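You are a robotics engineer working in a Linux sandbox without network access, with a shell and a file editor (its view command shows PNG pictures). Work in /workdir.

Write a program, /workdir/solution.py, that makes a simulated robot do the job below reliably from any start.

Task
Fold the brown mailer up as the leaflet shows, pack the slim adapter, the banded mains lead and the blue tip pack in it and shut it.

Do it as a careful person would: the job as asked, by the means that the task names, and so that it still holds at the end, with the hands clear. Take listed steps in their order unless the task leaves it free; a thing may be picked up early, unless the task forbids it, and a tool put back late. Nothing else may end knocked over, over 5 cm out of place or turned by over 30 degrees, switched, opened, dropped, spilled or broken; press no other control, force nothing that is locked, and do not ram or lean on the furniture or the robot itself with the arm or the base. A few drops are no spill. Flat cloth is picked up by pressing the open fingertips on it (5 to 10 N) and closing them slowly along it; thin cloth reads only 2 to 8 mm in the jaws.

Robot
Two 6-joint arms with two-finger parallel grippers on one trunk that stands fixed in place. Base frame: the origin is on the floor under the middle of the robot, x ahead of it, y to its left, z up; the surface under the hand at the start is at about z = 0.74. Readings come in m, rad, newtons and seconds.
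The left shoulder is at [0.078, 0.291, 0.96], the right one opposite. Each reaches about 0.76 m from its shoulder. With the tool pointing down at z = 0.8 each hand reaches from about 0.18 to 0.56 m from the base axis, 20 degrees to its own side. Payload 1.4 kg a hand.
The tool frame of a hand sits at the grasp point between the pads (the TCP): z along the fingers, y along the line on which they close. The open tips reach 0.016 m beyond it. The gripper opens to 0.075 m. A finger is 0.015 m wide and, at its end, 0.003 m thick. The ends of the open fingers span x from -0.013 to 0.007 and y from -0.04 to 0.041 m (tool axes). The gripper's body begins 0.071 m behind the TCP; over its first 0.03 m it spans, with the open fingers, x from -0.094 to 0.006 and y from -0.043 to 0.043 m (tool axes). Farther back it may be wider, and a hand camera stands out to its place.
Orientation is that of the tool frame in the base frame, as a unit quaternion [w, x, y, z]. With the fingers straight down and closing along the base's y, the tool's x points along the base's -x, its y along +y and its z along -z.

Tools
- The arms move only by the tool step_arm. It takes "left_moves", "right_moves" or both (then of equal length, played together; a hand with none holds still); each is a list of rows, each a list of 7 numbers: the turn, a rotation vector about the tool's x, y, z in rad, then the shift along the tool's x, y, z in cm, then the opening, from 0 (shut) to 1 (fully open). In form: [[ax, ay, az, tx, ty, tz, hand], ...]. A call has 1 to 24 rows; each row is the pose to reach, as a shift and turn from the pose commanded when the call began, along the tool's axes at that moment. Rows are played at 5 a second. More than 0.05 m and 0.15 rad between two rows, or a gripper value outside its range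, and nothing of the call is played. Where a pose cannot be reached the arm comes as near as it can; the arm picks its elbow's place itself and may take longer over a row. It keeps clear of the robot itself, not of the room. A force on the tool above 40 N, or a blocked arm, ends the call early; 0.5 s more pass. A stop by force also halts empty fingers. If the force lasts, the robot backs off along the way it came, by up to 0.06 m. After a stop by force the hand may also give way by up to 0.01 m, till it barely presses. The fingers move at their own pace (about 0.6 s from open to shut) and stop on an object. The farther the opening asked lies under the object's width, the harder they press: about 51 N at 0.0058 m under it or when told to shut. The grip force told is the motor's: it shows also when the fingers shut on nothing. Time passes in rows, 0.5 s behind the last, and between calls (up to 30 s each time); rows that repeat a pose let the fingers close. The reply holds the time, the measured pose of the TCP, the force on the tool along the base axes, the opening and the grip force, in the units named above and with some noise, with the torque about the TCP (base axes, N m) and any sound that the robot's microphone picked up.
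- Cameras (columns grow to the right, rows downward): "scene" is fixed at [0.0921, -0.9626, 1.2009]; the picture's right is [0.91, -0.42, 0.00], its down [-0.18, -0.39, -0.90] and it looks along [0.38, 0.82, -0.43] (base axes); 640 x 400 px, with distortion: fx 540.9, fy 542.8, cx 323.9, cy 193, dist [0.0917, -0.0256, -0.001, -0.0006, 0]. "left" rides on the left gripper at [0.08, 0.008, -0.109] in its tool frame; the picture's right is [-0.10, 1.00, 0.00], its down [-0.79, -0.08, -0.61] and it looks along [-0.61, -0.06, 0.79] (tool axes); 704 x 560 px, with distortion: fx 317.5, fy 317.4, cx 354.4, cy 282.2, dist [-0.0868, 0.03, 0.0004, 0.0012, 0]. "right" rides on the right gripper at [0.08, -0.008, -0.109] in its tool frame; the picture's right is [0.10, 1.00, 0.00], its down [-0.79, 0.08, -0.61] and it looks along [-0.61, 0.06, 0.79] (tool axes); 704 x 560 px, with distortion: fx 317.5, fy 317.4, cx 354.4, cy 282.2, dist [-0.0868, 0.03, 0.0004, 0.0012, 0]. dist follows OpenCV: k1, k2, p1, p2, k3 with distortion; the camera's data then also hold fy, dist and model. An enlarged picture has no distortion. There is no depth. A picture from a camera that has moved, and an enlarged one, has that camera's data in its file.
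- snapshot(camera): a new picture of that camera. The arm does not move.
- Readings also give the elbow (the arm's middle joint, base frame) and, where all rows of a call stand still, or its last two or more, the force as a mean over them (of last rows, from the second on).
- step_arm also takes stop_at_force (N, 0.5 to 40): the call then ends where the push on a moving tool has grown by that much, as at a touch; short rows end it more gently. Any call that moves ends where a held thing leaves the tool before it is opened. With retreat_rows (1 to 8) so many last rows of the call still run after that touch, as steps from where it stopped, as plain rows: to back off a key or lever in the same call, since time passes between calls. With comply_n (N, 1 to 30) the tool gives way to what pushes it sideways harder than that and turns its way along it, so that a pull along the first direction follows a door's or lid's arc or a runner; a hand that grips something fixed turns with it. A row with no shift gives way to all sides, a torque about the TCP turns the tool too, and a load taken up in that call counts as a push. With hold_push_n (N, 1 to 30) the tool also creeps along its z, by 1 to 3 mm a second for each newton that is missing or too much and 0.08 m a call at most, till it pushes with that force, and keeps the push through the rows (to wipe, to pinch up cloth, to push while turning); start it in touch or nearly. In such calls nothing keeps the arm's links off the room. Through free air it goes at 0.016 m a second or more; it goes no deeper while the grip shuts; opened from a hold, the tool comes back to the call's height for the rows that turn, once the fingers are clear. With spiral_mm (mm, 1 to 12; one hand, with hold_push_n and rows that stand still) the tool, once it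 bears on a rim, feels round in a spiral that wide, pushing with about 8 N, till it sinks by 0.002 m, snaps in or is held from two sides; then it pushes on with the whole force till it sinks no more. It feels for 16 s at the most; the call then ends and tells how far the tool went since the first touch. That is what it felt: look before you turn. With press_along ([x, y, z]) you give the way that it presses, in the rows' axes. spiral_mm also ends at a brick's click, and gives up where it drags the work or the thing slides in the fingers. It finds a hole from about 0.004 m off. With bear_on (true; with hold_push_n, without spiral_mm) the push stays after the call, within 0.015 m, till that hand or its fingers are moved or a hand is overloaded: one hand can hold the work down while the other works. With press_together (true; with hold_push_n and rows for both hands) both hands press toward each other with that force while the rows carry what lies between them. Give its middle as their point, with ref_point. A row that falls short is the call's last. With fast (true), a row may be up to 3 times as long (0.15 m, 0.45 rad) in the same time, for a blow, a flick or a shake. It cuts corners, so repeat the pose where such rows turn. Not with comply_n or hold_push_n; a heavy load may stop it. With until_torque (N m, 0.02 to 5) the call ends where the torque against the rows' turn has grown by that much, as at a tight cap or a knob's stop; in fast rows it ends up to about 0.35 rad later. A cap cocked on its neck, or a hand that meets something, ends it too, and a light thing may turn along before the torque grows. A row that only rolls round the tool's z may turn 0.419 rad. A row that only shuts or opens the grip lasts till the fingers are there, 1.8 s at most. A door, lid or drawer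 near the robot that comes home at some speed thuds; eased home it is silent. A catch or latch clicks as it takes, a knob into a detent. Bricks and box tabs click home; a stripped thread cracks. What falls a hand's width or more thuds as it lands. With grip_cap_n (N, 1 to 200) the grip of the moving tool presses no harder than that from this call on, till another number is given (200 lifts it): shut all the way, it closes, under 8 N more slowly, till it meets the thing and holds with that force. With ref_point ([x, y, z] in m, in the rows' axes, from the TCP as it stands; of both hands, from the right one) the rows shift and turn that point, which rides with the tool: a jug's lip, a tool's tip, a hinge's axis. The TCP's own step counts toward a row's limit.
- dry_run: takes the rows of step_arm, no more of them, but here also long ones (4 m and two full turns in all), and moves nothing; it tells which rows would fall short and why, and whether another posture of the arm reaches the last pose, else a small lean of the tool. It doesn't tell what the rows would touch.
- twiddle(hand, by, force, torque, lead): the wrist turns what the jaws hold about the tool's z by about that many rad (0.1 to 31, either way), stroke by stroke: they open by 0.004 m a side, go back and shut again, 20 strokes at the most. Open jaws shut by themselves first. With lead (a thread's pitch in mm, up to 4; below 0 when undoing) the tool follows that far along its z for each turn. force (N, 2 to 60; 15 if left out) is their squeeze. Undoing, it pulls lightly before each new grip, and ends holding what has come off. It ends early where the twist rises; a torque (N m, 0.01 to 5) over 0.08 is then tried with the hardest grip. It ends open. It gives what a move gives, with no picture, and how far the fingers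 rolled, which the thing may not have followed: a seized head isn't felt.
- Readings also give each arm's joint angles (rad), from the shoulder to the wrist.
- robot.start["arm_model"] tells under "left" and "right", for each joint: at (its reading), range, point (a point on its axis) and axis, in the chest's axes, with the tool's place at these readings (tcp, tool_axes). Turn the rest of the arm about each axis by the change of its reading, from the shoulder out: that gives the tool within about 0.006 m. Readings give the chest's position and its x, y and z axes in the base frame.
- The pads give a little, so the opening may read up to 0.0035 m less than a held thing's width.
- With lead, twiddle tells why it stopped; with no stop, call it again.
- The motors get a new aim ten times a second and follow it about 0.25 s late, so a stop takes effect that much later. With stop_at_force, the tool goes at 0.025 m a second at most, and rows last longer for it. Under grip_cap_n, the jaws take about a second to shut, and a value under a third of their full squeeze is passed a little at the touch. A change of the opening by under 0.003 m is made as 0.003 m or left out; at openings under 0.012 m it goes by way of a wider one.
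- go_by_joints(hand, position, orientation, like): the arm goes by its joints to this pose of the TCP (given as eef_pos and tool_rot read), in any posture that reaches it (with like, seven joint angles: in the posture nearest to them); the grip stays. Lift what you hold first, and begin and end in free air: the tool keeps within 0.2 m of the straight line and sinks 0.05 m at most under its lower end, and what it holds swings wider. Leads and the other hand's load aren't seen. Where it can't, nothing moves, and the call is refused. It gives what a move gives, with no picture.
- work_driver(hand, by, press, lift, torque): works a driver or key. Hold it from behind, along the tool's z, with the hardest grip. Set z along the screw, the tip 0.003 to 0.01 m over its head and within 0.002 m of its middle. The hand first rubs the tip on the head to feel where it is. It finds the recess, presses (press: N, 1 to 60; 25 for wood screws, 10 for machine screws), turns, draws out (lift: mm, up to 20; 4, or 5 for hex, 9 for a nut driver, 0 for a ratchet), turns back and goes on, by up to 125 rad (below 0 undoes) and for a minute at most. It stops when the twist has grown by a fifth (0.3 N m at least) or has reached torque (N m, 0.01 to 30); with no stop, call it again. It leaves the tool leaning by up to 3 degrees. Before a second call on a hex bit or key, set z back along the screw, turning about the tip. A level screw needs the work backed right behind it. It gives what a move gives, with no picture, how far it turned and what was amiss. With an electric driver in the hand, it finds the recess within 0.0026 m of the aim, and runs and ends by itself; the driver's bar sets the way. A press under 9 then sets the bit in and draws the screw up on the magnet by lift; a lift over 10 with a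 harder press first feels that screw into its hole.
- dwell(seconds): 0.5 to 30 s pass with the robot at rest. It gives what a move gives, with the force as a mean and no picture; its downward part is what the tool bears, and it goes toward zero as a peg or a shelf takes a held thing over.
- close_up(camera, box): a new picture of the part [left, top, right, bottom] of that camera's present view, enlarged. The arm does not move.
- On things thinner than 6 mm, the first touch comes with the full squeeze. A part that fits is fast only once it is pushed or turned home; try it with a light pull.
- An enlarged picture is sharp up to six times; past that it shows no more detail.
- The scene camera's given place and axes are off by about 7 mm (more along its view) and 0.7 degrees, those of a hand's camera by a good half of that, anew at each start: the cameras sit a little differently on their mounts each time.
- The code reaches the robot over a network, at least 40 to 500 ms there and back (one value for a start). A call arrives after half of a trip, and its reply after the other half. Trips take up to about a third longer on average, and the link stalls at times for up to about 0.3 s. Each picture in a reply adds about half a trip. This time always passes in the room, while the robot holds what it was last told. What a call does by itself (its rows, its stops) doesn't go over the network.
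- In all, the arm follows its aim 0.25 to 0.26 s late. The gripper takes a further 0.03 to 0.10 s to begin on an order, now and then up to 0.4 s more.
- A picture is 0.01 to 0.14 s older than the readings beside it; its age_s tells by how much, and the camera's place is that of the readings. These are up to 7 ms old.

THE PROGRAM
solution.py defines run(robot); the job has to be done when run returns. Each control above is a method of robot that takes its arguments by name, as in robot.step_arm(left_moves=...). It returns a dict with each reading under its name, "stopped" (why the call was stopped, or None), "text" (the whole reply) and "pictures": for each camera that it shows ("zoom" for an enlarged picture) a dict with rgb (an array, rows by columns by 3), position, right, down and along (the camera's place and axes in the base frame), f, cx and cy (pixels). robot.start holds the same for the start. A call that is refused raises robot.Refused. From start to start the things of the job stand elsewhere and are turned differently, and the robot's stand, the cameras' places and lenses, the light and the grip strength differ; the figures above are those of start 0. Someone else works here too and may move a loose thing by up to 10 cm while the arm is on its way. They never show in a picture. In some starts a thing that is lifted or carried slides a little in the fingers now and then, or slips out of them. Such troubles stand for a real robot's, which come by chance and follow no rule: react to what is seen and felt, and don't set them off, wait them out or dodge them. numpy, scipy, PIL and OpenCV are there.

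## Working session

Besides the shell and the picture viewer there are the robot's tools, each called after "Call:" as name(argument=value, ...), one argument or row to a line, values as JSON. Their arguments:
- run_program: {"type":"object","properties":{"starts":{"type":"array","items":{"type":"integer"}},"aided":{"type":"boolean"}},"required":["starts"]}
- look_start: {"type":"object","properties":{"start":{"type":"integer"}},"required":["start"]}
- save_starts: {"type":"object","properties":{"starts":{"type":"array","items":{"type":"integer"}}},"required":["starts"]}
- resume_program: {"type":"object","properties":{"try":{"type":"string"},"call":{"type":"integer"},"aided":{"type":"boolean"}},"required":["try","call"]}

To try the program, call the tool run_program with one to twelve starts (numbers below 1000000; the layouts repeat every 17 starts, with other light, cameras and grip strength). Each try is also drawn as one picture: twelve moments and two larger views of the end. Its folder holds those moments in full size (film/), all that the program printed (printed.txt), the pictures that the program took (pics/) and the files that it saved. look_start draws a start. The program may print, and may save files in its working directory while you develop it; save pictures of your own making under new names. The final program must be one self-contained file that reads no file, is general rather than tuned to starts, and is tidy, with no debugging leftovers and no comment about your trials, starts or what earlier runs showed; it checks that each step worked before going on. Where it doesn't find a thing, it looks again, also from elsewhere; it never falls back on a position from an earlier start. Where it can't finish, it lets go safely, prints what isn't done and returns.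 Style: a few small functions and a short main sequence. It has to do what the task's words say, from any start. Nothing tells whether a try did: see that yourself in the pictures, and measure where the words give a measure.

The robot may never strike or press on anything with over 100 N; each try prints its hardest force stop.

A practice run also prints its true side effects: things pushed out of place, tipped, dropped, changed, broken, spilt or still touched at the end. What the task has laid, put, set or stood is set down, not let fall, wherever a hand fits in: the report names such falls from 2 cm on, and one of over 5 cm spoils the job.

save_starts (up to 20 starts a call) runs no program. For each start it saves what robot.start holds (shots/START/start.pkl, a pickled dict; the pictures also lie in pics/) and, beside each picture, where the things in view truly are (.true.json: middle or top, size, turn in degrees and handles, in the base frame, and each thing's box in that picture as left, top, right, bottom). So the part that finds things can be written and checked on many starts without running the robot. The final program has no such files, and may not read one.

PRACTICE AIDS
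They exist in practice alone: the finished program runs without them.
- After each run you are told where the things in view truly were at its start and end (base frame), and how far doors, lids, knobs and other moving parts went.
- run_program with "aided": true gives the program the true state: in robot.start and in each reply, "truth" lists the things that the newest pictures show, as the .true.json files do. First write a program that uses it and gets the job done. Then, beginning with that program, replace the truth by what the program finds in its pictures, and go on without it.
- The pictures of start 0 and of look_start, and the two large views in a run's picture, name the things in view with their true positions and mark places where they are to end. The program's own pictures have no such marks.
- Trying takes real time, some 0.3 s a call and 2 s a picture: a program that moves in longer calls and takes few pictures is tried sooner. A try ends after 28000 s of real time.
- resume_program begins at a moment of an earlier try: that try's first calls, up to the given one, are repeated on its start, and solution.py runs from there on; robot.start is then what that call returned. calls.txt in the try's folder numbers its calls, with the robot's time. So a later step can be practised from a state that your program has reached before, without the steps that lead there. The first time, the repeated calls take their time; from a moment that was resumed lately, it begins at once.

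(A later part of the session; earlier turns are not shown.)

```bash
cd /workdir; cat src/e_things.py src/f_setup.py
```

```text
# ---------------------------------------------------------------- finding the things and free room

Thing = namedtuple('Thing', 'name size bevel patch berth')   # patch: its white part; berth: its place in the mailer
ADAPTER = Thing('slim adapter', (104, 48, 26), 3, (56, 35), (-46, 2))
LEAD = Thing('banded mains lead', (100, 32, 18), 13, (42, 32), (54, 2))
PACK = Thing('blue tip pack', (55, 40, 18), 0, (0, 0), (8, -15))
THINGS = ADAPTER, LEAD, PACK


def against_table(picture):
    """A picture's brightness and warmth as compared with those of the bare table."""
    clear, grey, warm = (picture.from_above(image, 0, np.arange(260, 600, 8.), np.arange(-500, 560, 8.))
                         for image in (picture.clear, picture.grey, picture.warm))
    plain = (clear > .9) & (np.abs(warm + .02) < .09) & (grey > 80)
    if not plain.any():
        return picture.grey / 150, picture.warm
    return picture.grey / np.median(grey[plain]), picture.warm - np.median(warm[plain])


def bare_table(pictures):
    """The map's cells that most pictures show as bare table."""
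    votes = 0
    for p in pictures:
        light, warm = against_table(p)
        plain = (np.abs(warm) < .07) & (np.abs(p.green) < .05) & (light > .55) & (light < 1.27)
        votes += p.from_above((2 * plain - 1) * p.clear, 0)
    return votes > 0


def thing_evidence(picture, thing):
    """Two images, between -1 and 1: of the thing's own colour and of white."""
    light, warm = against_table(picture)
    if thing is not PACK:
        body = np.minimum((.54 - light - 7 * np.clip(warm + .025, -.06, 0)) / .08, (.22 - np.abs(warm + .1)) / .03)
    else:
        body = np.maximum((-warm * np.maximum(light, .7) - .16) / .06, -1. * (light < 1.25))
    white = np.minimum((light - 1.1) / .1, (.1 - warm) / .03)
    return [(np.clip(image, -1, 1) * picture.clear).astype(np.float32) for image in (body, white)]


def thing_stencil(thing, step):
    """What those two images, seen from above, should show round the thing's middle; a perfect match scores 1."""
    half = int(thing.size[0] / step)
    along, across = np.abs(np.mgrid[-half:half + 1, -half:half + 1]) * 2 * step

    def within(length, width, *_):
        return np.clip((length - along) / step / 2 + .5, 0, 1) * np.clip((width - across) / step / 2 + .5, 0, 1)

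    body, patch = within(*thing.size), within(*thing.patch) * any(thing.patch)
    dark, belt = body - patch, within(*np.add(thing.size, 36)) - body
    belt /= belt.sum()
    stencil = np.dstack([dark / dark.sum() - belt, patch / dark.sum() - belt * patch.max() / 2])
    return cv2.GaussianBlur((stencil / np.abs(stencil).sum()).astype(np.float32), (0, 0), 2.5 / step)


def cover(pose, corners, xs=MAP_X, ys=MAP_Y):
    """The map's cells under a polygon."""
    cells = (carry(pose, np.pad(corners, ((0, 0), (0, 1))))[:, :2] - (xs[0], ys[0])) / (xs[1] - xs[0])
    return cv2.fillPoly(np.zeros((len(xs), len(ys)), np.uint8), [np.round(cells[:, ::-1]).astype(np.int32)], 1) > 0


def oblong(length, width):
    return np.array([(1, 1), (-1, 1), (-1, -1), (1, -1)]) * (length, width) / 2


def footprint(thing, margin):
    return oblong(*np.add(thing.size[:2], 2 * margin))


def guess_thing(cell, pictures, thing):
    """The pose on the map that looks most like the thing."""
    evidence, seen = 0, 0
    for p in pictures:
        body, white = thing_evidence(p, thing)
        evidence += np.dstack([p.from_above(body, thing.size[2] / 2), p.from_above(white, thing.size[2])])
        seen += p.from_above(p.clear, thing.size[2] / 2)
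    evidence /= np.maximum(seen, 1)[..., None]
    for other, place in cell.places.items():
        if {thing, other} == {ADAPTER, LEAD}:
            evidence[cover(place, footprint(other, 4))] = -1
    return best_match(evidence, thing_stencil(thing, CELL), range(0, 180, 6))[1]


def fit_thing(pictures, thing, guess):
    """The pose near the guess at which the thing's shape fits the pictures; None if they don't show it there."""
    cameras, clears = [p.camera() for p in pictures], [p.clear for p in pictures]
    bodies = [thing_evidence(p, thing)[0] for p in pictures]
    shape = np.vstack([oblong(*thing.size[:2] - thing.bevel * cut) for cut in 2 * np.eye(2)])
    belt, top = footprint(thing, 12), thing.size[2]
    patch = oblong(*thing.patch), (top / 2, top) if thing is LEAD else (top,)

    def under(images, pose, corners, heights=(0, top)):
        block = carry(pose, [(x, y, z) for x, y in corners for z in heights])
        return sum(sum_within(image, [p.project(block, camera)]) for p, camera, image in zip(pictures, cameras, images))

    def moved(x):
        return guess @ frame((*x[:2], 0), turn(Z, x[2]))

    def likeness(x):
        return under(bodies, moved(x), shape) - 1.5 * under(bodies, moved(x), *patch)

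    pose = moved(climb(likeness, np.zeros(3), np.array([8, 8, 8]), 4))
    white, inside, around = (np.array([under(images, pose, *part) for images in (bodies, clears)])
                             for part in (patch, [shape], [belt]))
    white, inside, around = (dark / (seen + 50) for dark, seen in (white, inside - white, around - inside))
    return pose if inside > .2 and inside - around > 1 and (white < inside - .5 or thing is PACK) else None


def find_thing(cell, pictures, thing):
    return fit_thing(pictures, thing, guess_thing(cell, pictures, thing))


def agree(a, b, shift, degrees):
    """Whether two poses on the table are alike, but for a half turn."""
    step = inv(a) @ b
    return norm(step[:2, 3]) < shift and abs((heading(step) + 90) % 180 - 90) < degrees


# ---------------------------------------------------------------- getting ready

STATIONS = [on_table(x, y, -90) for x, y in ((385, 0), (380, 20), (372, 40), (368, 60), (365, 80))]
HALF_ROOM = [(200, -150), (285, -90), (285, -50), (385, -50), (385, 90), (280, 120), (185, 150), (172, 250), (110, 335)]
ROOM = HALF_ROOM + mirrored(HALF_ROOM)       # what the blank and the hands need of the table
DRAG_SPOTS = (195, -35), (195, 35), (140, -40), (140, 40), (130, -95), (130, 95)
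WIDE_VIEWS = ((150, -50, 220, aim(-90, 5, 0)), (380, -85, 220, aim(-90, 0, 0)), (340, 20, 220, aim(-90, 5, 20)),
              (240, 0, 200, aim(-20, 20, 5)))
CLOSE_VIEWS = ((150, 0, 160, aim(0, 50, 0)), (130, -60, 110, aim(0, 25, 15)), (200, -10, 100, aim(-90, 45, 20)),
               (160, 40, 120, aim(-90, -5, 30)), (150, 20, 110, aim(-90, 0, 10)))


def tour(cell, views, within):
    """Both hands' pictures from each of these views."""
    pictures = []
    for view in views:
        move(*(hand.to(hand.at(*view, within=within), grip=OPEN, push=0) for hand in cell.hands), pace=BRISK, hold=2)
        pictures += [snapshot(hand) for hand in cell.hands]
        for hand in cell.hands:
            hand.anchor()
    return pictures


def study_blank(cell, views, within):
    """Find the flat blank and use it as a gauge for the arms and cameras; gives the pictures."""
    for shift in (0, 0, 0), (30, 0, 30), (-30, 20, 30):
        pictures = tour(cell, views, within @ frame(shift))
        sightings = sight_all(pictures, find_blank(pictures))
        if all(sum(s.picture.hand is hand for s in sightings) > 1 for hand in cell.hands):
            if calibrate(cell, cell.rounds + [sightings]) < 2:
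                cell.rounds.append(sightings)
                return pictures
    raise Trouble('the flat blank was not found')


def find_things(cell, pictures, things):
    """Note where the things lie, looking again from elsewhere for any that the pictures don't show."""
    for thing in things:
        for shift in (0, 0, 0), (0, -30, 40), (0, 60, 20), None:
            place = find_thing(cell, pictures, thing)
            if place is not None:
                break
            if shift is None:
                raise Trouble(f'the {thing.name} was not found')
            pictures = tour(cell, WIDE_VIEWS[1:3], STATIONS[0] @ frame(shift))
        cell.places[thing] = place


def under_blank(*poses):
    return np.any([cover(pose, panel.corners) for pose in poses for panel in PANELS.values()], 0)


def grown(cells, margin):
    return ndimage.distance_transform_edt(~cells) * CELL <= margin


def survey(cell):
    """Find everything, map the free table and choose the place at which to work."""
    pictures = study_blank(cell, WIDE_VIEWS, STATIONS[0])
    find_things(cell, pictures, (LEAD, ADAPTER, PACK))
    loose = [cover(place, footprint(thing, 22)) for thing, place in cell.places.items()]
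    free = bare_table(pictures) | grown(under_blank(cell.mailer.pose), 12) | np.any(loose, 0)
    cell.taken = ndimage.binary_opening(~free, iterations=1)
    behind = cell.taken & (MAP_X[:, None] > 380)
    cell.station = min(STATIONS, key=lambda station: (behind & cover(station, ROOM)).sum() + station[1, 3] / 20)


def way_of_blank(cell):
    return [between(cell.mailer.pose, cell.station, share) for share in np.linspace(0, 1, 7)]


def on_blank(hand, spot, blank, z=1):
    """The pose of a finger on a spot of the blank; the tool stays square to the robot."""
    return frame(hand.at(*spot, z, np.eye(3), within=blank)[:3, 3],
                 hand.at(0, 0, 0, aim(0, 10, 0), within=hand.cell.station)[:3, :3])


def drag_spot(hand, way):
    """The spot of the blank that the hand reaches best all along the way."""
    return max(DRAG_SPOTS, key=lambda spot: min(hand.slack(on_blank(hand, spot, blank)) for blank in way))


def drag_blank(cell):
    """Slide the flat blank to the working place with a fingertip of each hand."""
    way, hands = way_of_blank(cell), cell.hands
    paths = {h: [on_blank(h, drag_spot(h, way), blank) for blank in way] for h in hands}

    def left_to_go(hand):
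        return (paths[hand][-1] - hand.pose())[:3, 3] * (1, 1, 0)

    def pull(hand):
        ahead = (-hand.side, 1, 1) * (left_to_go(hand) @ way[0][:3, :3])
        return 5 * ahead / max(norm(ahead), 10) - 8 * Z

    move(*(h.to(*(frame(z * Z) @ paths[h][0] for z in (110, 16)), grip=0) for h in hands), pace=BRISK, hold=0)
    move(*(h.to(paths[h][0]) for h in hands), pace=6, hold=0)
    move(*(h.to(push=-8 * Z) for h in hands), least=3, hold=0)
    move(*(h.to(push=pull(h)) for h in hands), least=2, hold=0)
    move(*(h.to(*paths[h][1:]) for h in hands), pace=10)
    for _ in range(3):
        if max(norm(left_to_go(h)) for h in hands) > 3:
            move(*(h.to(frame(np.clip(left_to_go(h), -15, 15)) @ h.goal()) for h in hands), pace=6)
    move(*(h.to(paths[h][-1], push=0, relax=True) for h in hands), least=3, hold=0)
    move(*(h.to(frame(120 * Z) @ h.goal()) for h in hands), hold=0)


def square_blank(cell):
    """Bring the blank to the working place, with the loose things out of the way."""
    for _ in range(4):
        clear_room(cell)
        if not agree(cell.mailer.pose, cell.station, 10, 2.5):
            drag_blank(cell)
        study_blank(cell, CLOSE_VIEWS, cell.station)
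        if agree(cell.mailer.pose, cell.station, 12, 3):
            return
    raise Trouble('the blank would not slide into place')
```

```bash
cd /workdir; cat src/g_pack.py src/h_fold.py
```

```text
# ---------------------------------------------------------------- carrying things

Grasp = namedtuple('Grasp', 'hand thing way_round along lean tilt')
CARRY_HEIGHT = 105


def packing_grasp(hand, thing, way_round=0):
    """The grasp that fits in the mailer: across the thing's near end, leaning toward the lid."""
    return Grasp(hand, thing, way_round, -25 * (thing.size[0] > OPEN), 15, 0)


def awkwardness(grasp):
    change = np.subtract(grasp[3:], packing_grasp(*grasp[:2])[3:])
    return np.abs(change) @ (.3, 1, 3) + grasp.way_round % 180 / 5


def span(grasp):
    return grasp.thing.size[0 if grasp.way_round % 180 else 1]


def holding(grasp, place, height=0):
    """The pose that holds a thing this high over a place whose x runs along the thing."""
    hand, thing, way_round, along, lean, tilt = grasp
    return hand.at(0, along, thing.size[2] / 2 - 3 + abs(tilt) / 4 + height, turn(Y, tilt) @ aim(-90, 0, lean),
                   within=place @ frame(rotation=turn(Z, way_round - 90)))


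def ease(grasp, place):
    return min(grasp.hand.slack(holding(grasp, place, height)) for height in (0, CARRY_HEIGHT))


def choose_grasp(cell, thing):
    """The plainest grasp that reaches the thing with some room to spare."""
    place, long = cell.places[thing], thing.size[0] > OPEN
    hand = cell.left if place[1, 3] > cell.station[1, 3] else cell.right
    kinds = product(range(0, 360, 180 if long else 90), (-25, 0, 25) if long else (0,), range(-15, 46, 10),
                    (0, 8, -8, 15, -15))
    eases = {grasp: ease(grasp, place) for grasp in (Grasp(hand, thing, *kind) for kind in kinds)}
    best = max(eases, key=lambda grasp: 500 * min(eases[grasp], .15) + eases[grasp] - awkwardness(grasp))
    if eases[best] < .02:
        raise Trouble(f'the {thing.name} is out of reach')
    return best


def holds(grasp):
    return abs(grasp.hand.width - span(grasp)) < 5


def note(cell, thing, place):
    """Remember where a thing was seen, or forget its place if it was not."""
    cell.places.pop(thing, None)
    if place is not None:
        cell.places[thing] = place


def close_in(grasp):
    """Come down on a thing, watching it on the way, and grip it. False if it is not where it was thought to be."""
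    hand, thing, cell = grasp.hand, grasp.thing, grasp.hand.cell
    for height, pace, slip in (CARRY_HEIGHT, BRISK, 25), (40, 20, 10), (0, 12, 8):
        place = cell.places[thing]
        hand.go(holding(grasp, place, height), grip=min(OPEN, span(grasp) + 28), push=0, pace=pace, hold=2)
        seen = fit_thing([snapshot(hand)], thing, place)
        if seen is None or not agree(seen, place, slip, slip):
            hand.go(holding(grasp, place, CARRY_HEIGHT), pace=BRISK)
            note(cell, thing, find_thing(cell, [snapshot(hand)], thing))
            return False
        if height:
            cell.places[thing] = seen
    hand.go(grip=0, squeeze=30, hold=6)
    if not holds(grasp):
        hand.go(grip=OPEN, hold=3)
        hand.go(holding(grasp, place, CARRY_HEIGHT))
    return holds(grasp)


def pick(cell, thing):
    """Find the thing and lift it; gives the grasp, or None if that failed."""
    if thing not in cell.places:
        rest(*cell.hands)
        find_things(cell, tour(cell, WIDE_VIEWS[:2], STATIONS[0]), [thing])
        rest(*cell.hands)
    grasp = choose_grasp(cell, thing)
    if close_in(grasp):
        del cell.places[thing]
        grasp.hand.go(frame(30 * Z) @ grasp.hand.goal(), hold=0)
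        return grasp._replace(way_round=grasp.way_round % 180)


def set_down(grasp, place, *way):
    """Carry the held thing along a way, lower it to its place and let go; whether it is then seen there."""
    hand, thing, cell = grasp.hand, grasp.thing, grasp.hand.cell
    hand.go(*way, holding(grasp, place, 60), pace=BRISK)
    if not holds(grasp):
        hand.go(holding(grasp, place, CARRY_HEIGHT), grip=OPEN, pace=BRISK)
        return False
    hand.go(holding(grasp, place, 15), holding(grasp, place, -1), pace=10)
    hand.go(grip=span(grasp) + 8, hold=3)
    hand.go(holding(grasp, place, 30), frame(-10 * X) @ holding(grasp, place, CARRY_HEIGHT))
    seen = fit_thing([snapshot(hand)], thing, place)
    note(cell, thing, seen)
    return seen is not None and agree(seen, place, 14, 12)


def needed_room(cell):
    return cover(cell.station, ROOM) | grown(under_blank(*way_of_blank(cell)), 10)


def parking_place(cell, grasp):
    """A free spot beside the working room that the hand reaches with ease."""
    others = [cover(place, footprint(thing, 15)) for thing, place in cell.places.items()]
    blocked = np.any([grown(cell.taken, 10), needed_room(cell), *others], 0) | (MAP_X[:, None] < 260)
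    away = np.hypot(MAP_X[:, None] - 380, MAP_Y - 340 * grasp.hand.side)
    evidence = (-1. * blocked - away / 2e4 - (away > 210)).astype(np.float32)
    stencil = cover(np.eye(4), oblong(max(grasp.thing.size[0] + 20, 90), 90), *[CELL * np.arange(-25, 26)] * 2)

    def merit(score, place):
        later = max(ease(packing_grasp(*grasp[:2], way_round), place) for way_round in (0, 180))
        return score - abs(heading(place)) / 2e4 + min(ease(grasp, place), later, .25)

    found = [best_match(evidence + 3, (stencil / stencil.sum()).astype(np.float32), [yaw]) for yaw in range(-180, 180, 30)]
    return max(found, key=lambda pair: merit(*pair))[1]


def park(cell, thing):
    """Set a thing down out of the way, where it is easy to take again."""
    for _ in range(6):
        grasp = pick(cell, thing)
        if grasp:
            place = parking_place(cell, grasp)
            if set_down(grasp, place, frame(40 * Z) @ grasp.hand.goal()):
                return
    raise Trouble(f'the {thing.name} could not be moved aside')


def clear_room(cell):
    """Park what lies in the way of the folding, or could not be packed from where it lies."""
    for thing in THINGS:
        in_the_way = (cover(cell.places[thing], footprint(thing, 0)) & needed_room(cell)).any()
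        if in_the_way or awkwardness(choose_grasp(cell, thing)):
            park(cell, thing)
            move(*(h.to(h.at(*WIDE_VIEWS[0], within=cell.station), grip=OPEN) for h in cell.hands), pace=BRISK)


def pack(cell, thing):
    """Lay a thing in its place in the mailer, keeping in front of the standing lid."""
    for _ in range(6):
        hand = choose_grasp(cell, thing).hand if thing in cell.places else None
        if hand:
            hand.go(hand.at(290, -50, 130, aim(-90, 0, 20)), pace=BRISK, hold=0)
        grasp = pick(cell, thing)
        if not grasp:
            continue
        hand, berth = grasp.hand, cell.mailer.pose @ frame((*thing.berth, CARD), turn(Z, 90))
        beside = hand.at(290, -45, CARRY_HEIGHT + 8, aim(-90, 0, grasp.lean + 5))
        done = set_down(grasp, berth, frame(80 * Z) @ hand.goal(), beside,
                        holding(grasp, berth @ frame(-15 * X), CARRY_HEIGHT))
        hand.go(hand.at(200, -50, 125, aim(-90, 0, 20)), pace=BRISK, hold=0)
        rest(hand)
        if done:
            return
    raise Trouble(f'the {thing.name} could not be packed')

# ---------------------------------------------------------------- folding

def rest_pose(hand):
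    return hand.at(180, -45, 200, aim(-85, 8, 6), within=hand.cell.station)


def rest(*hands):
    move(*(hand.to(rest_pose(hand), grip=OPEN, push=0) for hand in hands), pace=BRISK)


def press(hand, x, y, tool, force):
    """Hold the card down with shut fingers."""
    hand.go(hand.at(x, y, 22, tool), pace=BRISK, hold=0)
    hand.go(hand.at(x, y, 1, tool), pace=6, hold=0)
    hand.go(push=-force * Z, least=3, hold=0)


def lift(hand, height):
    hand.go(push=0, relax=True, least=2, hold=0)
    hand.go(frame(height * Z) @ hand.goal(), hold=0)


def brace(helper, hold, push, share=.7):
    """The holding hand's leg: it takes up what the other hand pushes sideways."""
    return helper.to(push=hold + share * np.array([push[0], -push[1], 0, 0, 0, 0]))


def feel_table(hand, pose):
    """Touch the table under this pose; gives the shift that lets the fingertip skim over it."""
    hand.go(frame(15 * Z) @ pose, hold=0)
    hand.go(frame(-6 * Z) @ pose, pace=7)
    return frame(((hand.pose() - pose)[2, 3] + 3) * Z)


def prise(hand, edge, inward, tool, rise, weight=16, squeeze=5.5, ahead=0):
    """Give a flat panel its first bend: pinch its edge off the table and roll over the fingertip that stands on it."""
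    inward = np.array([*inward, 0.])
    finger = FINGER * np.sign(tool[:, 1] @ inward)
    x, y = edge + (OPEN - 6 - 3 * hand.cell.attempt) * inward[:2]

    def stand(z, tilt):
        return hand.at(x, y, z, turn(np.cross(Z, inward), tilt) @ tool, finger)

    force = ahead * inward - weight * Z
    hand.go(stand(50, -3), stand(22, -3), grip=OPEN, pace=BRISK, hold=0)
    hand.go(stand(0, -3), pace=6)
    hand.go(push=np.r_[force, np.cross(finger * tool[:, 1], force)], least=3, hold=0)
    hand.go(stand(0, -2), grip=0, squeeze=squeeze, least=4, hold=2)
    finger *= .85
    hand.go(stand(0, rise), pace=(20, 3.4))
    hand.go(grip=OPEN, push=0, least=2, hold=0)
    hand.go(stand(25, rise), stand(70, 0), pace=BRISK, hold=0)


def prise_flap(hand):
    prise(hand, (244.3, 0), (-1, 0), aim(-90, 0, 10), 40)


def prise_back_ear(hand):
    prise(hand, (160, 90), (-1, 0), aim(-90, 0, 26), 34)


def prise_front(hand):
    prise(hand, (60, -132), (0, 1), aim(0, 8, 0), 33, weight=20, squeeze=8.5, ahead=3)


def sweep(hand, hinge, outward, tool, finger, upto, force, hold, radius=50, stride=15, inward=2.5, slide=45):
    """Swing a panel up round its hinge with a fingertip under it, pushing harder wherever it stalls."""
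    outward, angle = np.array(outward, float), None
    for _ in range(20):
        tip, before = hand.where(finger), angle
        out, up = (tip[:2] - hinge) @ outward, tip[2] - 1.5
        angle, reach = np.degrees(np.arctan2(up, out)), np.hypot(out, up)
        if angle > upto - 4:
            return
        if before is not None and angle < before + .6 * stride:
            force += 1
        pull, reach = (inward, reach) if angle < slide else (0, max(radius, reach - 4))
        cos, sin = polar(min(angle + stride, upto))
        push = np.r_[-outward * (force * sin + pull * cos), force * cos - pull * sin]
        move(hand.to(hand.at(*(hinge + outward * reach * cos), 1.5 + reach * sin, tool, finger), push=push),
             brace(hand.other, hold, push), pace=12)
    raise Trouble('a panel would not swing up')


def raise_front(hand):
    """Swing the front wall up by its edge or, if a finger fits under it, right over; it springs back part way."""
    helper, holder = hand.other, aim(-90, 25, 0)
    out, up = polar(hand.cell.mailer.angles['front'], 68)
    low = up < 28
    tool = aim(0, 22, 8 if low else 15)

    def under(out, z):
        return hand.at(42, -64 - out, z, tool, FINGER)

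    move(hand.to(under(out + 8, up + 50), grip=OPEN), helper.to(helper.at(45, 20, 80, holder), grip=0),
         squeeze=200, pace=BRISK, hold=0)
    press(helper, 35, 17, holder, 22)
    hold = helper.order.push
    skim = feel_table(hand, under(out + 8, 0)) if low else frame((up - 22) * Z)
    hand.go(skim @ under(out + 8, 0), pace=12, hold=0)
    hand.go(skim @ under(out - 6, 0), push=3 * Y, pace=8)
    if low:
        sweep(hand, (42, -64), (0, -1), tool, FINGER, 85, 4, hold, inward=3.5, slide=60)
    else:
        sweep(hand, (42, -64), (0, -1), tool, FINGER, 125, 4, hold, slide=0)
        for angle, push in (148, (0, 3, -8)), (160, (0, 1, -14)), (170, (0, 0, -17)):
            move(hand.to(under(*polar(angle, 54)), push=push), helper.to(push=hold), pace=8, hold=2)
        hand.go(under(*polar(150, 52)), under(*polar(120, 52)), push=0, hold=0)
    move(hand.to(under(2, 55), under(25, 60), under(45, 62), under(50, 110), push=0), helper.to(push=hold), hold=0)
    lift(helper, 100)


def fold_front_ear(hand):
    """Sweep a front ear round until it lies against the front wall and pinch it there; it springs back square."""
    helper, holder = hand.other, aim(-90, 12, 3)

    def behind(x, y, z, grip):
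        return hand.at(x, y, z, aim(0, 28, 10), -grip / 2)

    move(hand.to(behind(140, -112, 95, 0), behind(140, -112, 24, 0), grip=0),
         helper.to(helper.at(40, -45, 100, holder), helper.at(40, -50, 20, holder), grip=0), pace=BRISK, hold=0)
    press(helper, 40, -55.5, holder, 18)
    for x, y, grip in (140, -85, 0), (142, -62, 30), (132, -38, 60), (106, -24, 75), (85, -26, 75), (68, -36, 75):
        hand.go(behind(x, y, 24, grip), grip=grip, pace=12)
        if hand.where(-grip / 2)[0] > x + 25:
            raise Trouble('a front ear jammed')
    hand.go(hand.at(62, -48, 26, aim(0, 28, 0), -FINGER / 2), grip=FINGER, hold=2)
    hand.go(hand.at(62, -63, 26, aim(0, 28, 0)), grip=0, squeeze=15, hold=3)
    hand.go(grip=45, hold=2)
    hand.go(behind(72, -34, 24, OPEN), behind(88, -26, 24, OPEN), behind(118, -26, 24, OPEN), grip=OPEN, hold=0)
    hand.go(behind(135, -26, 100, OPEN), pace=BRISK, hold=0)
    lift(helper, 100)


def right_front(hand):
    """Push the front wall upright, so that its ears lie flat on the floor."""
    helper, tool, holder = hand.other, aim(0, 25, 15), aim(-90, 25, 0)
    move(hand.to(hand.at(70, -100, 110, tool), hand.at(60, -100, 50, tool), grip=0),
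         helper.to(helper.at(45, 0, 100, holder), grip=0), pace=BRISK, hold=0)
    press(helper, 35, -10, holder, 22)
    hand.go(hand.at(60, -66, 50, tool), push=2.5 * Y, pace=8, hold=2)
    hand.go(hand.at(60, -90, 50, tool), hand.at(80, -90, 120, tool), push=0, pace=12, hold=0)
    lift(helper, 100)


def fold_back_ear(hand):
    """Fold a back ear over while the back wall still lies flat; it springs back to upright."""
    helper, tool, holder = hand.other, aim(-80, 35, 33), aim(-90, 20, 10)

    def beside(x, z):
        return hand.at(x, 88, z, tool)

    move(hand.to(beside(168, 100), beside(168, 60), grip=0),
         helper.to(helper.at(60, 40, 120, holder), helper.at(30, 98, 60, holder), grip=0),
         squeeze=200, pace=BRISK, hold=0)
    press(helper, 30, 98, holder, 16)
    hold = helper.order.push
    skim = feel_table(hand, beside(171, 0))
    hand.go(*(skim @ beside(x, 0) for x in (170, 165, 152)), push=-X, pace=8)
    sweep(hand, (100, 88), (1, 0), tool, 0, 150, 2, hold, radius=42, stride=22, inward=1, slide=30)
    move(hand.to(beside(58, 13), push=-3 * Z), helper.to(push=hold), pace=10)
    hand.go(beside(70, 35), beside(100, 45), beside(115, 45), beside(125, 100), push=0)
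    lift(helper, 100)


def raise_back(hand):
    """Lift the back wall by one ear and then the other; this hand stays on, holding the wall up and the floor down."""
    helper = hand.other

    def ear(who, wall, lean, y=102, z=38, inward=0):
        along, up = polar(wall)
        return who.at(99, 64 + (y - 64) * along - z * up, 1.5 + (y - 64) * up + z * along, aim(-90, inward, lean))

    move(helper.to(ear(helper, 0, 14, z=85), grip=41), hand.to(hand.at(120, 10, 110, aim(-90, 10, 5)), grip=41),
         pace=BRISK, hold=0)
    helper.go(ear(helper, 0, 8), pace=12)
    helper.go(grip=0, squeeze=200, hold=4)
    helper.go(push=-5 * Z, least=2, hold=0)
    helper.go(*(ear(helper, wall, wall + 8) for wall in (15, 30, 45)), push=(0, 0, -6, 280), pace=(20, 4))
    hand.go(ear(hand, 45, 0, 110, 78), pace=BRISK, hold=0)
    hand.go(ear(hand, 45, -1), pace=12)
    hand.go(grip=0, hold=4)
    move(helper.to(push=0), hand.to(push=(0, 0, -6, 280)), least=2, hold=0)
    helper.go(grip=FINGER, hold=2)
    helper.go(ear(helper, 45, 50, z=80), helper.at(150, -10, 120, aim(-90, 20, 25)), pace=BRISK, hold=0)
    hand.go(*(ear(hand, wall, wall - 46) for wall in (60, 75, 90)), push=(0, 0, -8, 280), pace=(20, 4))
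    hand.go(ear(hand, 90, 44, inward=-2), push=(0, 0, -14, 100), least=3)


def astride(hand, panel, x, y, slant, angles):
    """The pose that holds a panel at this point of the flat blank, the fingers lying along it at a slant."""
    along = np.array([*-polar(slant)[::-1], 0])
    pose = panel_poses(angles)[panel]
    return hand.at(*carry(pose, (x, y, CARD / 2)), pose[:3, :3] @ np.stack([np.cross(Z, along), Z, along], 1))


def crease_flap(hand, weight):
    """Take a side flap right up to its middle creases, swing it up and fold the nearer of them well over."""
    helper = hand.other

    def under(x, z):
        return hand.at(x, -25, z, aim(-90, 55, 10), -12)

    def flap(wall, top, x=171):
        return astride(hand, 'right wall top', x, -25, 106, {'right outer wall': wall, 'right wall top': top})

    move(hand.to(under(200, 110), under(262, 50), grip=24),
         helper.to(push=np.r_[0, 0, -weight, helper.order.push[3:]]), pace=BRISK, hold=0)
    hand.go(under(258, 15), under(252, 7), pace=12)
    hand.go(under(230, 8), pace=8)
    hand.go(under(218, 46), push=(-.5, 0, 1.5), pace=12)
    hand.go(flap(24, 12), push=(-2, 0, 0), pace=12)
    hand.go(grip=0, squeeze=25, hold=4)
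    for wall, top in (50, 5), (80, 5):
        hand.go(flap(wall, top), push=(0, 0, -2, 0, -200))
    for wall, top in (60, 40), (45, 67), (28, 92):
        hand.go(flap(wall, top), push=(2, 0, -4, 0, -200))
    hand.go(flap(42, 58), push=0, hold=0)
    hand.go(grip=24, hold=2)
    hand.go(flap(42, 58, 262), pace=BRISK, hold=0)


def roll_wall(hand):
    """Fork a creased side flap over the ears and down, and squeeze its two walls together."""
    helper, hold = hand.other, hand.other.order.push

    def fork(x, z, lean, grip):
        return hand.at(x, -12, z, turn(Y, lean) @ aim(-90, 0, 22), -grip / 2)

    hand.go(fork(225, 110, 40, 60), fork(215, 45, 55, 60), grip=60, pace=BRISK, hold=0)
    for x, z, lean, grip, inward, down in ((175, 45, 55, 60, 0, 0), (140, 48, 55, 60, 1.5, 0), (120, 50, 55, 60, 2, 0),
                                           (106, 50, 55, 60, 3, 0), (105, 50, 40, 58, 2, 2), (105, 48, 25, 54, 2, 3),
                                           (105, 42, 10, 48, 1, 4), (105, 32, 2, 36, 1, 3), (105, 24, 0, 24, 0, 2)):
        push = np.array([-inward, 0, -down])
        move(hand.to(fork(x, z, lean, grip), grip=grip, push=push), brace(helper, hold, push, 1),
             ramp=True, squeeze=200, pace=(12, 5))
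    hand.go(fork(100, 20, 0, 0), grip=0, least=2, hold=4)


def click_wall(hand):
    """Tip the rolled wall inward, so that its tabs drop into their slots."""
    hand.go(push=-8 * Z, grip=0, squeeze=20, least=2, hold=0)
    for lean in 8, 15:
        hand.go(hand.at(100 + polar(lean, 25)[1], -12, 19, aim(-90, -lean, 24)), hold=2)
    hand.go(hand.at(100, -12, 22, aim(-90, 0, 24)), push=0, least=2, hold=0)
    hand.go(grip=FINGER, hold=2)


def hold_wall(hand):
    """Hold the mailer down by a rolled side wall."""
    hand.go(hand.at(100, -5, 25, aim(-90, 0, 24)), hold=0)
    hand.go(grip=0, squeeze=200, hold=3)
    hand.go(push=-10 * Z, least=2, hold=0)


def let_go_ear(hand):
    hand.go(push=0, least=2, hold=0)
    hand.go(grip=FINGER, hold=2)
    hand.go(hand.at(105, 0, 95, aim(-90, 5, 40)), hand.at(150, -12, 125, aim(-90, 20, 24)), pace=BRISK)


def let_go_wall(hand):
    hand.go(push=0, least=2, hold=0)
    hand.go(grip=FINGER, hold=2)
    hand.go(hand.at(100, -12, 100, aim(-90, 0, 24)), pace=BRISK, hold=0)
    rest(hand)
```

```bash
cd /workdir; cat src/i_lid.py src/z_cell.py dev/harness.py dev/h_truth.py dev/mk.py dev/off.py
```

```text
# ---------------------------------------------------------------- the lid

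def on_lid(panel, x, y, z=1.5, **angles):
    """Where a point of the flat blank lies when the back wall stands, with the lid's creases at these angles."""
    return carry(panel_poses({'back': 90, **angles})[panel], (x, y, z))


def bend_wings(*hands):
    """Take both wings and bend them in as far as the hands can."""
    def wing(hand, angle, x=125):
        return astride(hand, 'right wing', x, 200 + .55 * (x - 125), 60, {'back': 90, 'right wing': angle})

    move(*(h.to(h.at(210, 0, 185, aim(0, 50, 10)), wing(h, 5, 185), grip=52) for h in hands), pace=BRISK, hold=0)
    move(*(h.to(wing(h, 5)) for h in hands), pace=12)
    move(*(h.to(grip=0) for h in hands), squeeze=200, hold=3)
    move(*(h.to(*(wing(h, angle) for angle in (20, 35, 50, 65)), push=(0, 0, -2, 0, 0, -160)) for h in hands), hold=0)
    for hand in hands:
        hand.go(*(wing(hand, angle) for angle in (80, 96, 112)))
        hand.go(*(wing(hand, angle) for angle in (96, 80, 62)), push=0, pace=(20, 8), hold=0)
    move(*(h.to(grip=30) for h in hands), hold=2)
    move(*(h.to(wing(h, 62, 175), h.at(165, 15, 170, aim(-45, 55, 20))) for h in hands), pace=BRISK, hold=0)


def crease_wings(*hands):
    """Push both wings over onto the lid and pinch them there; they spring back square."""
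    def jaws(x, ahead, grip, push=None, **how):
        move(*(h.to(h.at(x, 62.5 - ahead, 142.5, aim(0, 55, 0), grip / 2), grip=grip, push=push) for h in hands),
             ramp=True, **how)

    jaws(160, 33, 60, pace=BRISK, hold=0)
    jaws(122, 33, 55, pace=12)
    for x, ahead, grip, force in (100, 37, 52, 2), (85, 36, 44, 3.5), (66, 30, 35, 3), (64, 12, 16, 1):
        jaws(x, ahead, grip, -force * X, pace=8, least=3)
    move(*(h.to(h.at(64, 61, 142.5, aim(0, 55, 0)), grip=0, push=0) for h in hands), squeeze=25, hold=4)
    jaws(66, 36, 44, squeeze=200, least=3, hold=0)
    jaws(125, 40, 55, pace=15, hold=0)
    move(*(h.to(h.at(190, 0, 170, aim(-30, 40, 15))) for h in hands), pace=BRISK, hold=0)


def bend_tuck(hand):
    """Take the tuck from above and bend it forward."""
    def tuck(angle, y=288):
        return astride(hand, 'tuck', 30, y, 28, {'back': 90, 'tuck': angle})

    hand.go(hand.at(170, -40, 220, aim(-45, 15, 22)), hand.at(70, 10, 290, aim(0, 25, 20)), tuck(10, 330),
            grip=OPEN, pace=BRISK, hold=0)
    hand.go(tuck(10), pace=12)
    hand.go(grip=0, squeeze=200, hold=3)
    hand.go(tuck(30), tuck(50), tuck(74), push=(0, 0, -4, 120), pace=(20, 4.6))
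    hand.go(tuck(38), push=0, hold=0)
    hand.go(grip=FINGER, hold=2)
    hand.go(tuck(38, 335), hand.at(190, -20, 230, aim(-10, 30, 30)), pace=BRISK, hold=0)


def lower_lid(hand):
    """Draw the lid down by its tuck, fold the tuck under and slip it in behind the front wall."""
    helper, stop = hand.other, aim(-75, 52, -12)

    def on_tuck(lid, tuck, back, grip, off=0):
        return hand.at(*on_lid('tuck', 15, 298, off, lid=lid, tuck=tuck), aim(0, 20, back), grip / 2)

    def draw(lid, tuck, back, grip, push):
        move(hand.to(on_tuck(lid, tuck, back, grip), grip=grip, push=(0, *push)),
             helper.to(push=-max(0, push[0] - 2) * Y), ramp=True, pace=8)

    move(hand.to(hand.at(130, 0, 265, aim(0, 25, 18)), on_tuck(0, 35, 16, 0, -22), grip=0), helper.to(grip=0),
         pace=BRISK, hold=0)
    hand.go(on_tuck(0, 35, 16, 0, -5), pace=10)
    for step in (8, 46, 12, 0, (-1, -1.5)), (25, 48, 10, 0, (-.5, -2)), (45, 52, 10, OPEN, (0, -2)):
        draw(*step)
    helper.go(helper.at(160, 55, 125, aim(-60, 45, 5)), helper.at(100, 84, 85, aim(-75, 52, -5)),
              helper.at(-5, 84, 35, stop), pace=BRISK, hold=0)
    helper.go(helper.at(-5, 69, 25, stop), pace=10)
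    for step in (50, 70, 10, OPEN, (3, -3)), (52, 90, 15, OPEN, (4, -3)), (54, 106, 15, OPEN, (4, -3)):
        draw(*step)
    for y, z, back, push in (-53, 92, 6, (3, -3)), (-54, 88, 0, (1, -6)), (-62, 84, 0, (0, -7)):
        move(hand.to(hand.at(15, y, z, aim(0, 20, back), FINGER), push=(0, *push)), helper.to(push=0), pace=8)
    hand.go(hand.at(15, -66, 150, aim(0, 20, 0), FINGER), push=0, pace=10)
    helper.go(helper.at(-5, 84, 35, stop), helper.at(100, 84, 95, aim(-75, 52, -5)),
              helper.at(160, 55, 125, aim(-60, 45, 5)), pace=BRISK, hold=0)


def press_lid(hand):
    """Press the lid home."""
    tool = aim(0, 20, 10)
    hand.go(hand.at(25, -30, 135, tool), grip=0, pace=BRISK, hold=2)
    for y, z, force in (-34, 98, 2), (-38, 85, 3), (-40, 75, 4), (-40, 70, 6), (-40, 70, 12):
        hand.go(hand.at(25, y, z, tool), push=-force * Z, pace=8)
    hand.go(push=-2 * Z, least=3)
    hand.go(hand.at(25, -40, 120, tool), push=0, pace=8)


# ---------------------------------------------------------------- the job

class Cell:
    """The robot with its two hands, and what is known of the mailer."""

    def __init__(self, robot):
        self.robot, self.reply, self.mailer = robot, robot.start, Mailer()
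        self.left, self.right = Hand(self, 'left'), Hand(self, 'right')
        self.hands = self.left, self.right
        self.rounds = []          # sightings of the flat blank
        self.places = {}          # where each thing was last seen
        self.taken = None         # the map's cells that are not free table
        self.station = None       # the pose at which the mailer is folded
        self.attempt = 0          # how often the present step has been tried before

    def call(self, control, **arguments):
        try:
            reply = getattr(self.robot, control)(**arguments)
        except self.robot.Refused as refusal:
            raise Trouble(str(refusal))
        if 'left_eef_pos' in reply:
            self.reply = reply
        return reply



# ================= dev harness (never part of the final program)
import pickle,time,traceback,sys
np.set_printoptions(precision=1,suppress=True,linewidth=200)
class D: log=[]; tag=''; calls=0; truth={}; G=np.eye(4); states={}; moves=[]; t0=time.time()
_call=Cell.call
def call(self,control,**k):
    r=_call(self,control,**k); D.calls+=1
    for t in r.get('truth') or []: D.truth['brown mailer tuck flap' if 'tuck' in t['name'] else t['name']]=t
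    D.fresh=r.get('truth')
    if r.get('stopped'): print('  STOP',D.tag,D.calls,r['stopped'][:70])
    if 'heard' in r.get('text',''): print('  ',D.tag,D.calls,r['text'][r['text'].index('heard'):][:40].split('\n')[0])
    if 'out of reach' in r.get('text',''): print('  SHORT',D.tag,D.calls,r['text'][r['text'].index('out of reach')-11:][:170].split('\n')[0])
    if control=='step_arm': D.moves.append((D.tag,D.calls,r['t'],{h.name:dict(where=h.where(),width=h.width,force=r[h.name+'_contact_force']) for h in self.hands if h.name+'_moves' in k},true_angles(),xyyaw(inv(self.mailer.pose)@D.G@true_pose()) if 'brown mailer' in D.truth else 0,D.truth.get('brown mailer',{}).get('tilt')))
    return r
Cell.call=call
_snapshot=snapshot
def snapshot(hand):
    p=_snapshot(hand); c=hand.cell
    D.log.append(dict(tag=D.tag,call=D.calls,hand=hand.name,shot=dict(p.shot,rgb=cv2.imencode('.png',p.shot['rgb'],[cv2.IMWRITE_PNG_COMPRESSION,1])[1]),q=p.joints,width=p.width,truth=D.fresh,errors=hand.errors.copy(),mount=hand.given_mount,pose=c.mailer.pose.copy(),angles=dict(c.mailer.angles),G=D.G,places={t.name:v for t,v in c.places.items()}))
    return p
_move=move
def move(*legs,**k):
    _move(*legs,**k); m=D.moves[-1][3]
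    for l in legs:
        h=l.hand
        if h.name in m: m[h.name].update(miss=(inv(h.cell.mailer.pose)@h.pose()-inv(h.cell.mailer.pose)@h.goal())[:3,3]*(-h.side,1,1),dq=h.joints()-h.order.goal,travel=h.order.travel,push=h.order.push,how=k)
def xyyaw(T): return np.r_[T[:2,3],heading(T)]
def true_pose():
    m=D.truth['brown mailer']; yaw=m['yaw']; a,b=(D.truth.get(f'brown mailer {s} outer wall') for s in('left','right'))
    if a and b:
        d=np.subtract(b['pivot'],a['pivot']); y=np.degrees(np.arctan2(d[1],d[0])); yaw=np.clip(y,yaw-.5,yaw+.5)
    return on_table(*(1000*np.array(m['centre'][:2])),yaw)
NAMES={n:'brown mailer '+{'front':'front wall','back':'back wall','tuck':'tuck flap'}.get(n,n.replace('wing','lid wing')) for n in list(PANELS)[1:]}
def true_angles(): return {n:D.truth[v]['now'] for n,v in NAMES.items() if v in D.truth}
def short(n): return ''.join(w[0] for w in n.split())+('g' if 'wing' in n else '')
def fmt(A,ref): return ' '.join(f'{short(n)}{v:.0f}' for n,v in A.items() if abs(v-ref.get(n,0))>2.5)
def save_state(c,i):
    D.states[i]=dict(call=D.calls,hands={h.name:{k:(tuple(v) if k=='order' else v) for k,v in vars(h).items() if k!='cell'} for h in c.hands},pose=c.mailer.pose,angles=dict(c.mailer.angles),places={t.name:v for t,v in c.places.items()},taken=None if c.taken is None else np.packbits(c.taken),station=c.station,G=D.G,truth=dict(D.truth))
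def load_state(robot,S):
    c=Cell.__new__(Cell); c.robot,c.reply,c.mailer=robot,robot.start,Mailer(); c.rounds=[]; c.attempt=0
    for n,v in S['hands'].items():
        h=Hand.__new__(Hand); vars(h).update(v,cell=c); h.order=Order(*h.order); setattr(c,n,h)
    c.hands=c.left,c.right; c.mailer.pose,c.mailer.angles=S['pose'],S['angles']; c.places={t:S['places'][t.name] for t in THINGS if t.name in S['places']}
    c.taken=None if S['taken'] is None else np.unpackbits(S['taken'])[:len(MAP_X)*len(MAP_Y)].reshape(len(MAP_X),-1)>0
    c.station=S['station']; D.G=S['G']; D.calls=S['call']; D.truth=S['truth']; return c
def dump(): pickle.dump(D.log,open('log.pkl','wb')); pickle.dump(D.states,open('states.pkl','wb')); pickle.dump(D.moves,open('moves.pkl','wb'))
def tlook(c,*hands):
    before=dict(c.mailer.angles)
    for h in hands: snapshot(h); h.anchor()
    snapshot_scene=c.call('snapshot',camera='scene') if SCENE else None
    T=D.G@true_pose(); d=xyyaw(inv(c.mailer.pose)@T); c.mailer.pose=T; c.mailer.angles.update(true_angles())
    for e in D.log[-len(hands):]: e['true']=(T,dict(c.mailer.angles))
    print(D.tag,D.calls,d,fmt(c.mailer.angles,before))
SCENE=False
def steps(c):
    L,R=c.hands
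    def S(f,*a,look=(L,R),r=True):
        def g():
            f(*a)
            if r: rest(L,R)
            if look: tlook(c,*look)
        return f.__name__+':'+''.join(h.name[0] for h in a if hasattr(h,'name')),g
    def gauge(): D.G=c.mailer.pose@inv(true_pose()); print('station',xyyaw(c.station),'at',xyyaw(c.mailer.pose),'gauge',xyyaw(c.mailer.pose)-xyyaw(true_pose()),len(c.rounds),[len(r) for r in c.rounds])
    def half_rest(h): rest(h); tlook(c,h)
    out=[S(survey,c,look=None,r=False),S(square_blank,c,look=None),S(gauge,r=False)]
    for h in R,L: out+=[S(prise_flap,h),S(prise_back_ear,h)]
    out+=[S(prise_front,R),S(raise_front,R),S(raise_front,R),S(fold_front_ear,R),S(fold_front_ear,L),S(right_front,R),S(fold_back_ear,R),S(fold_back_ear,L)]
    N=dict(look=None,r=False)
    out+=[S(raise_back,L,**N),S(half_rest,R,**N),S(crease_flap,R,20,**N),S(roll_wall,R,**N),S(click_wall,R,**N),S(hold_wall,R,**N),S(let_go_ear,L,**N),S(half_rest,L,**N),S(crease_flap,L,16,**N),S(roll_wall,L,**N),S(let_go_wall,R,**N),S(click_wall,L,**N),S(let_go_wall,L)]
    out+=[S(pack,c,t) for t in THINGS]+[S(bend_wings,L,R),S(crease_wings,L,R),S(bend_tuck,R),S(lower_lid,R),S(press_lid,R)]
    return out
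_set_down=set_down
def set_down(g,place,*way):
    ok=_set_down(g,place,*way); t=D.truth.get(g.thing.name); c=g.hand.cell
    G=c.mailer.pose@inv(true_pose()); T=G@on_table(*(1000*np.array(t['centre'][:2])),t['yaw'])
    print(' ',g.thing.name[:6],g[2:],ok,'aim',xyyaw(place),'true off',xyyaw(inv(place)@T),'seen off',xyyaw(inv(place)@c.places[g.thing]) if g.thing in c.places else None); return ok
_close_in=close_in
def close_in(g):
    ok=_close_in(g)
    if not ok: print('  close_in failed',g.thing.name,D.calls,round(g.hand.width))
    return ok
_drag=drag_blank
def drag_blank(c):
    a=true_pose(); d=xyyaw(inv(c.mailer.pose)@c.station); _drag(c); snapshot(c.left); print('  drag',d,'went',xyyaw(inv(a)@true_pose()))
_cal=calibrate
def calibrate(c,r):
    m=_cal(c,r); print('  cal',round(m,2),[len(a) for a in r]); return m
def run(robot):
    c=Cell(robot) if STATE is None else load_state(robot,STATE)
    try:
        for i,(tag,g) in list(enumerate(steps(c)))[FIRST:LAST]:
            D.tag=f'{i}.{tag}'; save_state(c,i); g()
        save_state(c,i+1)
    except Exception: print('FAIL',D.tag,D.calls,[f"{f.name}:{f.lineno}" for f in traceback.extract_tb(sys.exc_info()[2])][2:],repr(sys.exc_info()[1]))
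    dump(); print('t',round(c.reply['t']),'calls',D.calls,'real',round(time.time()-D.t0))
"""usage: mk.py HARNESS [first last [run]]  -> solution.py ; 'final' for the plain program"""
import sys,glob,pickle
src=''.join(open(f).read() for f in sorted(glob.glob('/workdir/src/[a-z]_*.py'))); a=sys.argv[1:]
if a[0]!='final':
    first,last=(int(a[1]),int(a[2])) if len(a)>1 else (0,99); st=None
    if len(a)>3: st=pickle.load(open(glob.glob(f'/workdir/runs/{a[3]}/states.pkl')[0],'rb'))[first]; print('resume at call',st['call'])
    src+=open('/workdir/dev/harness.py').read()+f'FIRST,LAST={first},{last}\nSTATE=pickle.loads({pickle.dumps(st)!r})\n'+open(f'/workdir/dev/h_{a[0]}.py').read()
compile(src,'s','exec'); open('/workdir/solution.py','w').write(src)
"""offline helpers: exec this file to load the program's parts and logged pictures"""
import sys,glob,pickle,time,numpy as np
from show import grid
np.set_printoptions(precision=2,suppress=True,linewidth=200,legacy='1.25')
exec(''.join(open(f).read() for f in sorted(glob.glob('/workdir/src/[a-z]_*.py'))))
class FakeRobot:
    Refused=RuntimeError
    def __init__(s,start): s.start=start
def cell_for(start=0): return Cell(FakeRobot(pickle.load(open('/workdir/shots/0/start.pkl','rb'))))
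def rgb_of(e): return e['shot']['rgb'] if e['shot']['rgb'].ndim==3 else cv2.imdecode(e['shot']['rgb'],1)
def pic(c,e):
    h=getattr(c,e['hand']); h.errors,h.given_mount=e['errors'].copy(),e['mount']; c.reply=dict(c.reply,**{h.name+'_gripper_width':e['width']/1000})
    p=Picture(h,dict(e['shot'],rgb=rgb_of(e))); p.joints=e['q']; p.tag=e['tag']; p.truth=e.get('truth')
    c.mailer.pose,c.mailer.angles=e['pose'].copy(),dict(e['angles']); c.places={t:e['places'][t.name] for t in THINGS if t.name in e['places']}; return p
def load(run): return cell_for(),pickle.load(open(glob.glob(f'/workdir/runs/{run}')[0]+'/log.pkl','rb'))
def xyyaw(T): return np.r_[T[:2,3],heading(T)]
def truth_of(e,name):
    t={t['name']:t for t in e['truth']}.get(name); return None if t is None else on_table(*(1000*np.array(t['centre'][:2])),t['yaw'])
def draw(p,camera,angles,k=2):
    im=cv2.resize(p.shot['rgb'],None,fx=k,fy=k,interpolation=cv2.INTER_CUBIC)
    for u,v in outline(p,camera,angles)[2]: cv2.circle(im,(int(k*u+k/2),int(k*v+k/2)),k,(0,255,0),-1)
    cs,_=cv2.findContours(p.clear.astype(np.uint8),cv2.RETR_LIST,cv2.CHAIN_APPROX_SIMPLE); cv2.drawContours(im,[k*c for c in cs],-1,(255,0,0),1)
    return im[:410*k]
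```

```bash
cd /workdir; cat dev/t30.py dev/t28.py dev/mv.py dev/show.py; ls runs | tail -30
```

```text
exec(open('off.py').read())
src=open('../src/e_things.py').read()
exec(src[src.index('def fit_thing'):src.index('def find_thing')].replace("    return pose if","    print('   ',xyyaw(pose),np.round([white,inside,around],2))\n    return pose if"))
c,L=load('091_start7')
P=[pic(c,e) for e in L[6:11]]
tr=L[7]['G']@truth_of(L[7],'slim adapter'); print('true',xyyaw(tr))
for ps in P[:1],P[1:2],P[2:3],P[1:3],P[1:5]:
    print(len(ps),xyyaw(guess_thing(c,ps,ADAPTER))); fit_thing(ps,ADAPTER,tr)
c,L=load('086_start13'); ims=[]
for e in L:
    if e['tag'].startswith('28') and e['call']<450:
        p=pic(c,e)
        if LEAD in c.places:
            t=truth_of(e,LEAD.name); print(e['call'],e['hand'],xyyaw(c.places[LEAD]),t is not None and xyyaw(e['G']@t)); fit_thing([p],LEAD,c.places[LEAD]); ims.append(p.shot['rgb'][:430])
grid(ims[:6],3,500)
import re
src=open('off.py').read()
exec(src)
exec(re.search(r"def fit_thing.*?\n\n\n",open('../src/e_things.py').read(),re.S)[0].replace("    return pose if inside","    V[:]=white,inside,around\n    return pose if inside"))
V=np.zeros(3)
for run in sys.argv[1:]:
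    c,L=load(run); P=[pic(c,e) for e in L[:8]]
    for e in L[8:12]: getattr(c,e['hand']).errors=e['errors']
    if len(L)<=8: continue
    for p in P: p.clear=p.unhidden()
    T={t['name']:t for e in L[:8] for t in e['truth'] or []}; o=[]
    for th in (PACK,):
        g=guess_thing(c,P,th); f=fit_thing(P,th,g); o+=[f is not None,xyyaw(g)[:2]-1000*np.array(T[th.name]['centre'][:2]),V.copy()]
    if 'tape measure' in T:
        f=fit_thing(P,PACK,on_table(*(1000*np.array(T['tape measure']['centre'][:2])),0)); o+=['tape',f is not None,V.copy()]
    print(run,*o)
import sys,pickle,glob,numpy as np
I=lambda a:','.join(str(int(round(v))) for v in np.atleast_1d(a))
short=lambda n:''.join(w[0] for w in n.split())+('g' if 'wing' in n else '')
ref={}; box=None; only=sys.argv[-1][1] if sys.argv[-1] in('-l','-r') else None; a=sys.argv[:-1] if only else sys.argv
for m in pickle.load(open(glob.glob(f'/workdir/runs/{a[1]}/moves.pkl')[0],'rb')):
    ch={n:v for n,v in (m[4] if len(m)>4 else {}).items() if abs(v-ref.get(n,0))>2.5}; ref.update(ch)
    if (int(a[2])<=m[1]<=int(a[3]) if len(a)>3 else m[0].startswith(tuple(a[2].split(',')))):
        b=I(m[5]) if len(m)>5 else ''
        print(m[1],*[f"{h[0]}({I(v['where'])}) e({I(v.get('miss',[]))}) w{v['width']:.1f} F({I(v['force'])})" for h,v in m[3].items() if not only or h[0]==only],'' if b==box else f'[{b}]',*[f'{short(n)}{v:.0f}' for n,v in ch.items()]); box=b
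import sys,pickle,glob,numpy as np,cv2
from PIL import Image
def grid(ims,cols,w,labels=None):
    out=[]
    for i,m in enumerate(ims):
        m=cv2.resize(np.ascontiguousarray(m),(w,int(m.shape[0]*w/m.shape[1])),interpolation=cv2.INTER_AREA)
        if labels: cv2.putText(m,str(labels[i]),(4,16),0,.5,(255,255,0),1)
        out.append(m)
    H=max(m.shape[0] for m in out); out=[np.pad(m,((0,H-m.shape[0]),(0,0),(0,0))) for m in out]; out+=[0*out[0]]*(-len(out)%cols)
    Image.fromarray(np.vstack([np.hstack(out[i:i+cols]) for i in range(0,len(out),cols)])).save('/workdir/pics/a.png')
if __name__=='__main__':
    L=pickle.load(open(glob.glob(f'/workdir/runs/{sys.argv[1]}/log.pkl')[0],'rb')); L=eval('L'+sys.argv[4]) if len(sys.argv)>4 else L
    grid([cv2.imdecode(e['shot']['rgb'],1)[:430] for e in L],int(sys.argv[2]),int(sys.argv[3]),[f"{e['tag']} {e['hand']}" for e in L])
076_start0
077_start10
077_start15
077_start3
077_start8
078_start10
078_start5
078_start8
078_start9
079_start10
079_start5
079_start9
080_start10
080_start5
080_start9
081_start0
082_start0
083_start10
083_start13
083_start7
084_start10
085_start10
086_start10
086_start13
086_start7
087_start7
088_start7
089_start7
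090_start7
091_start7
```

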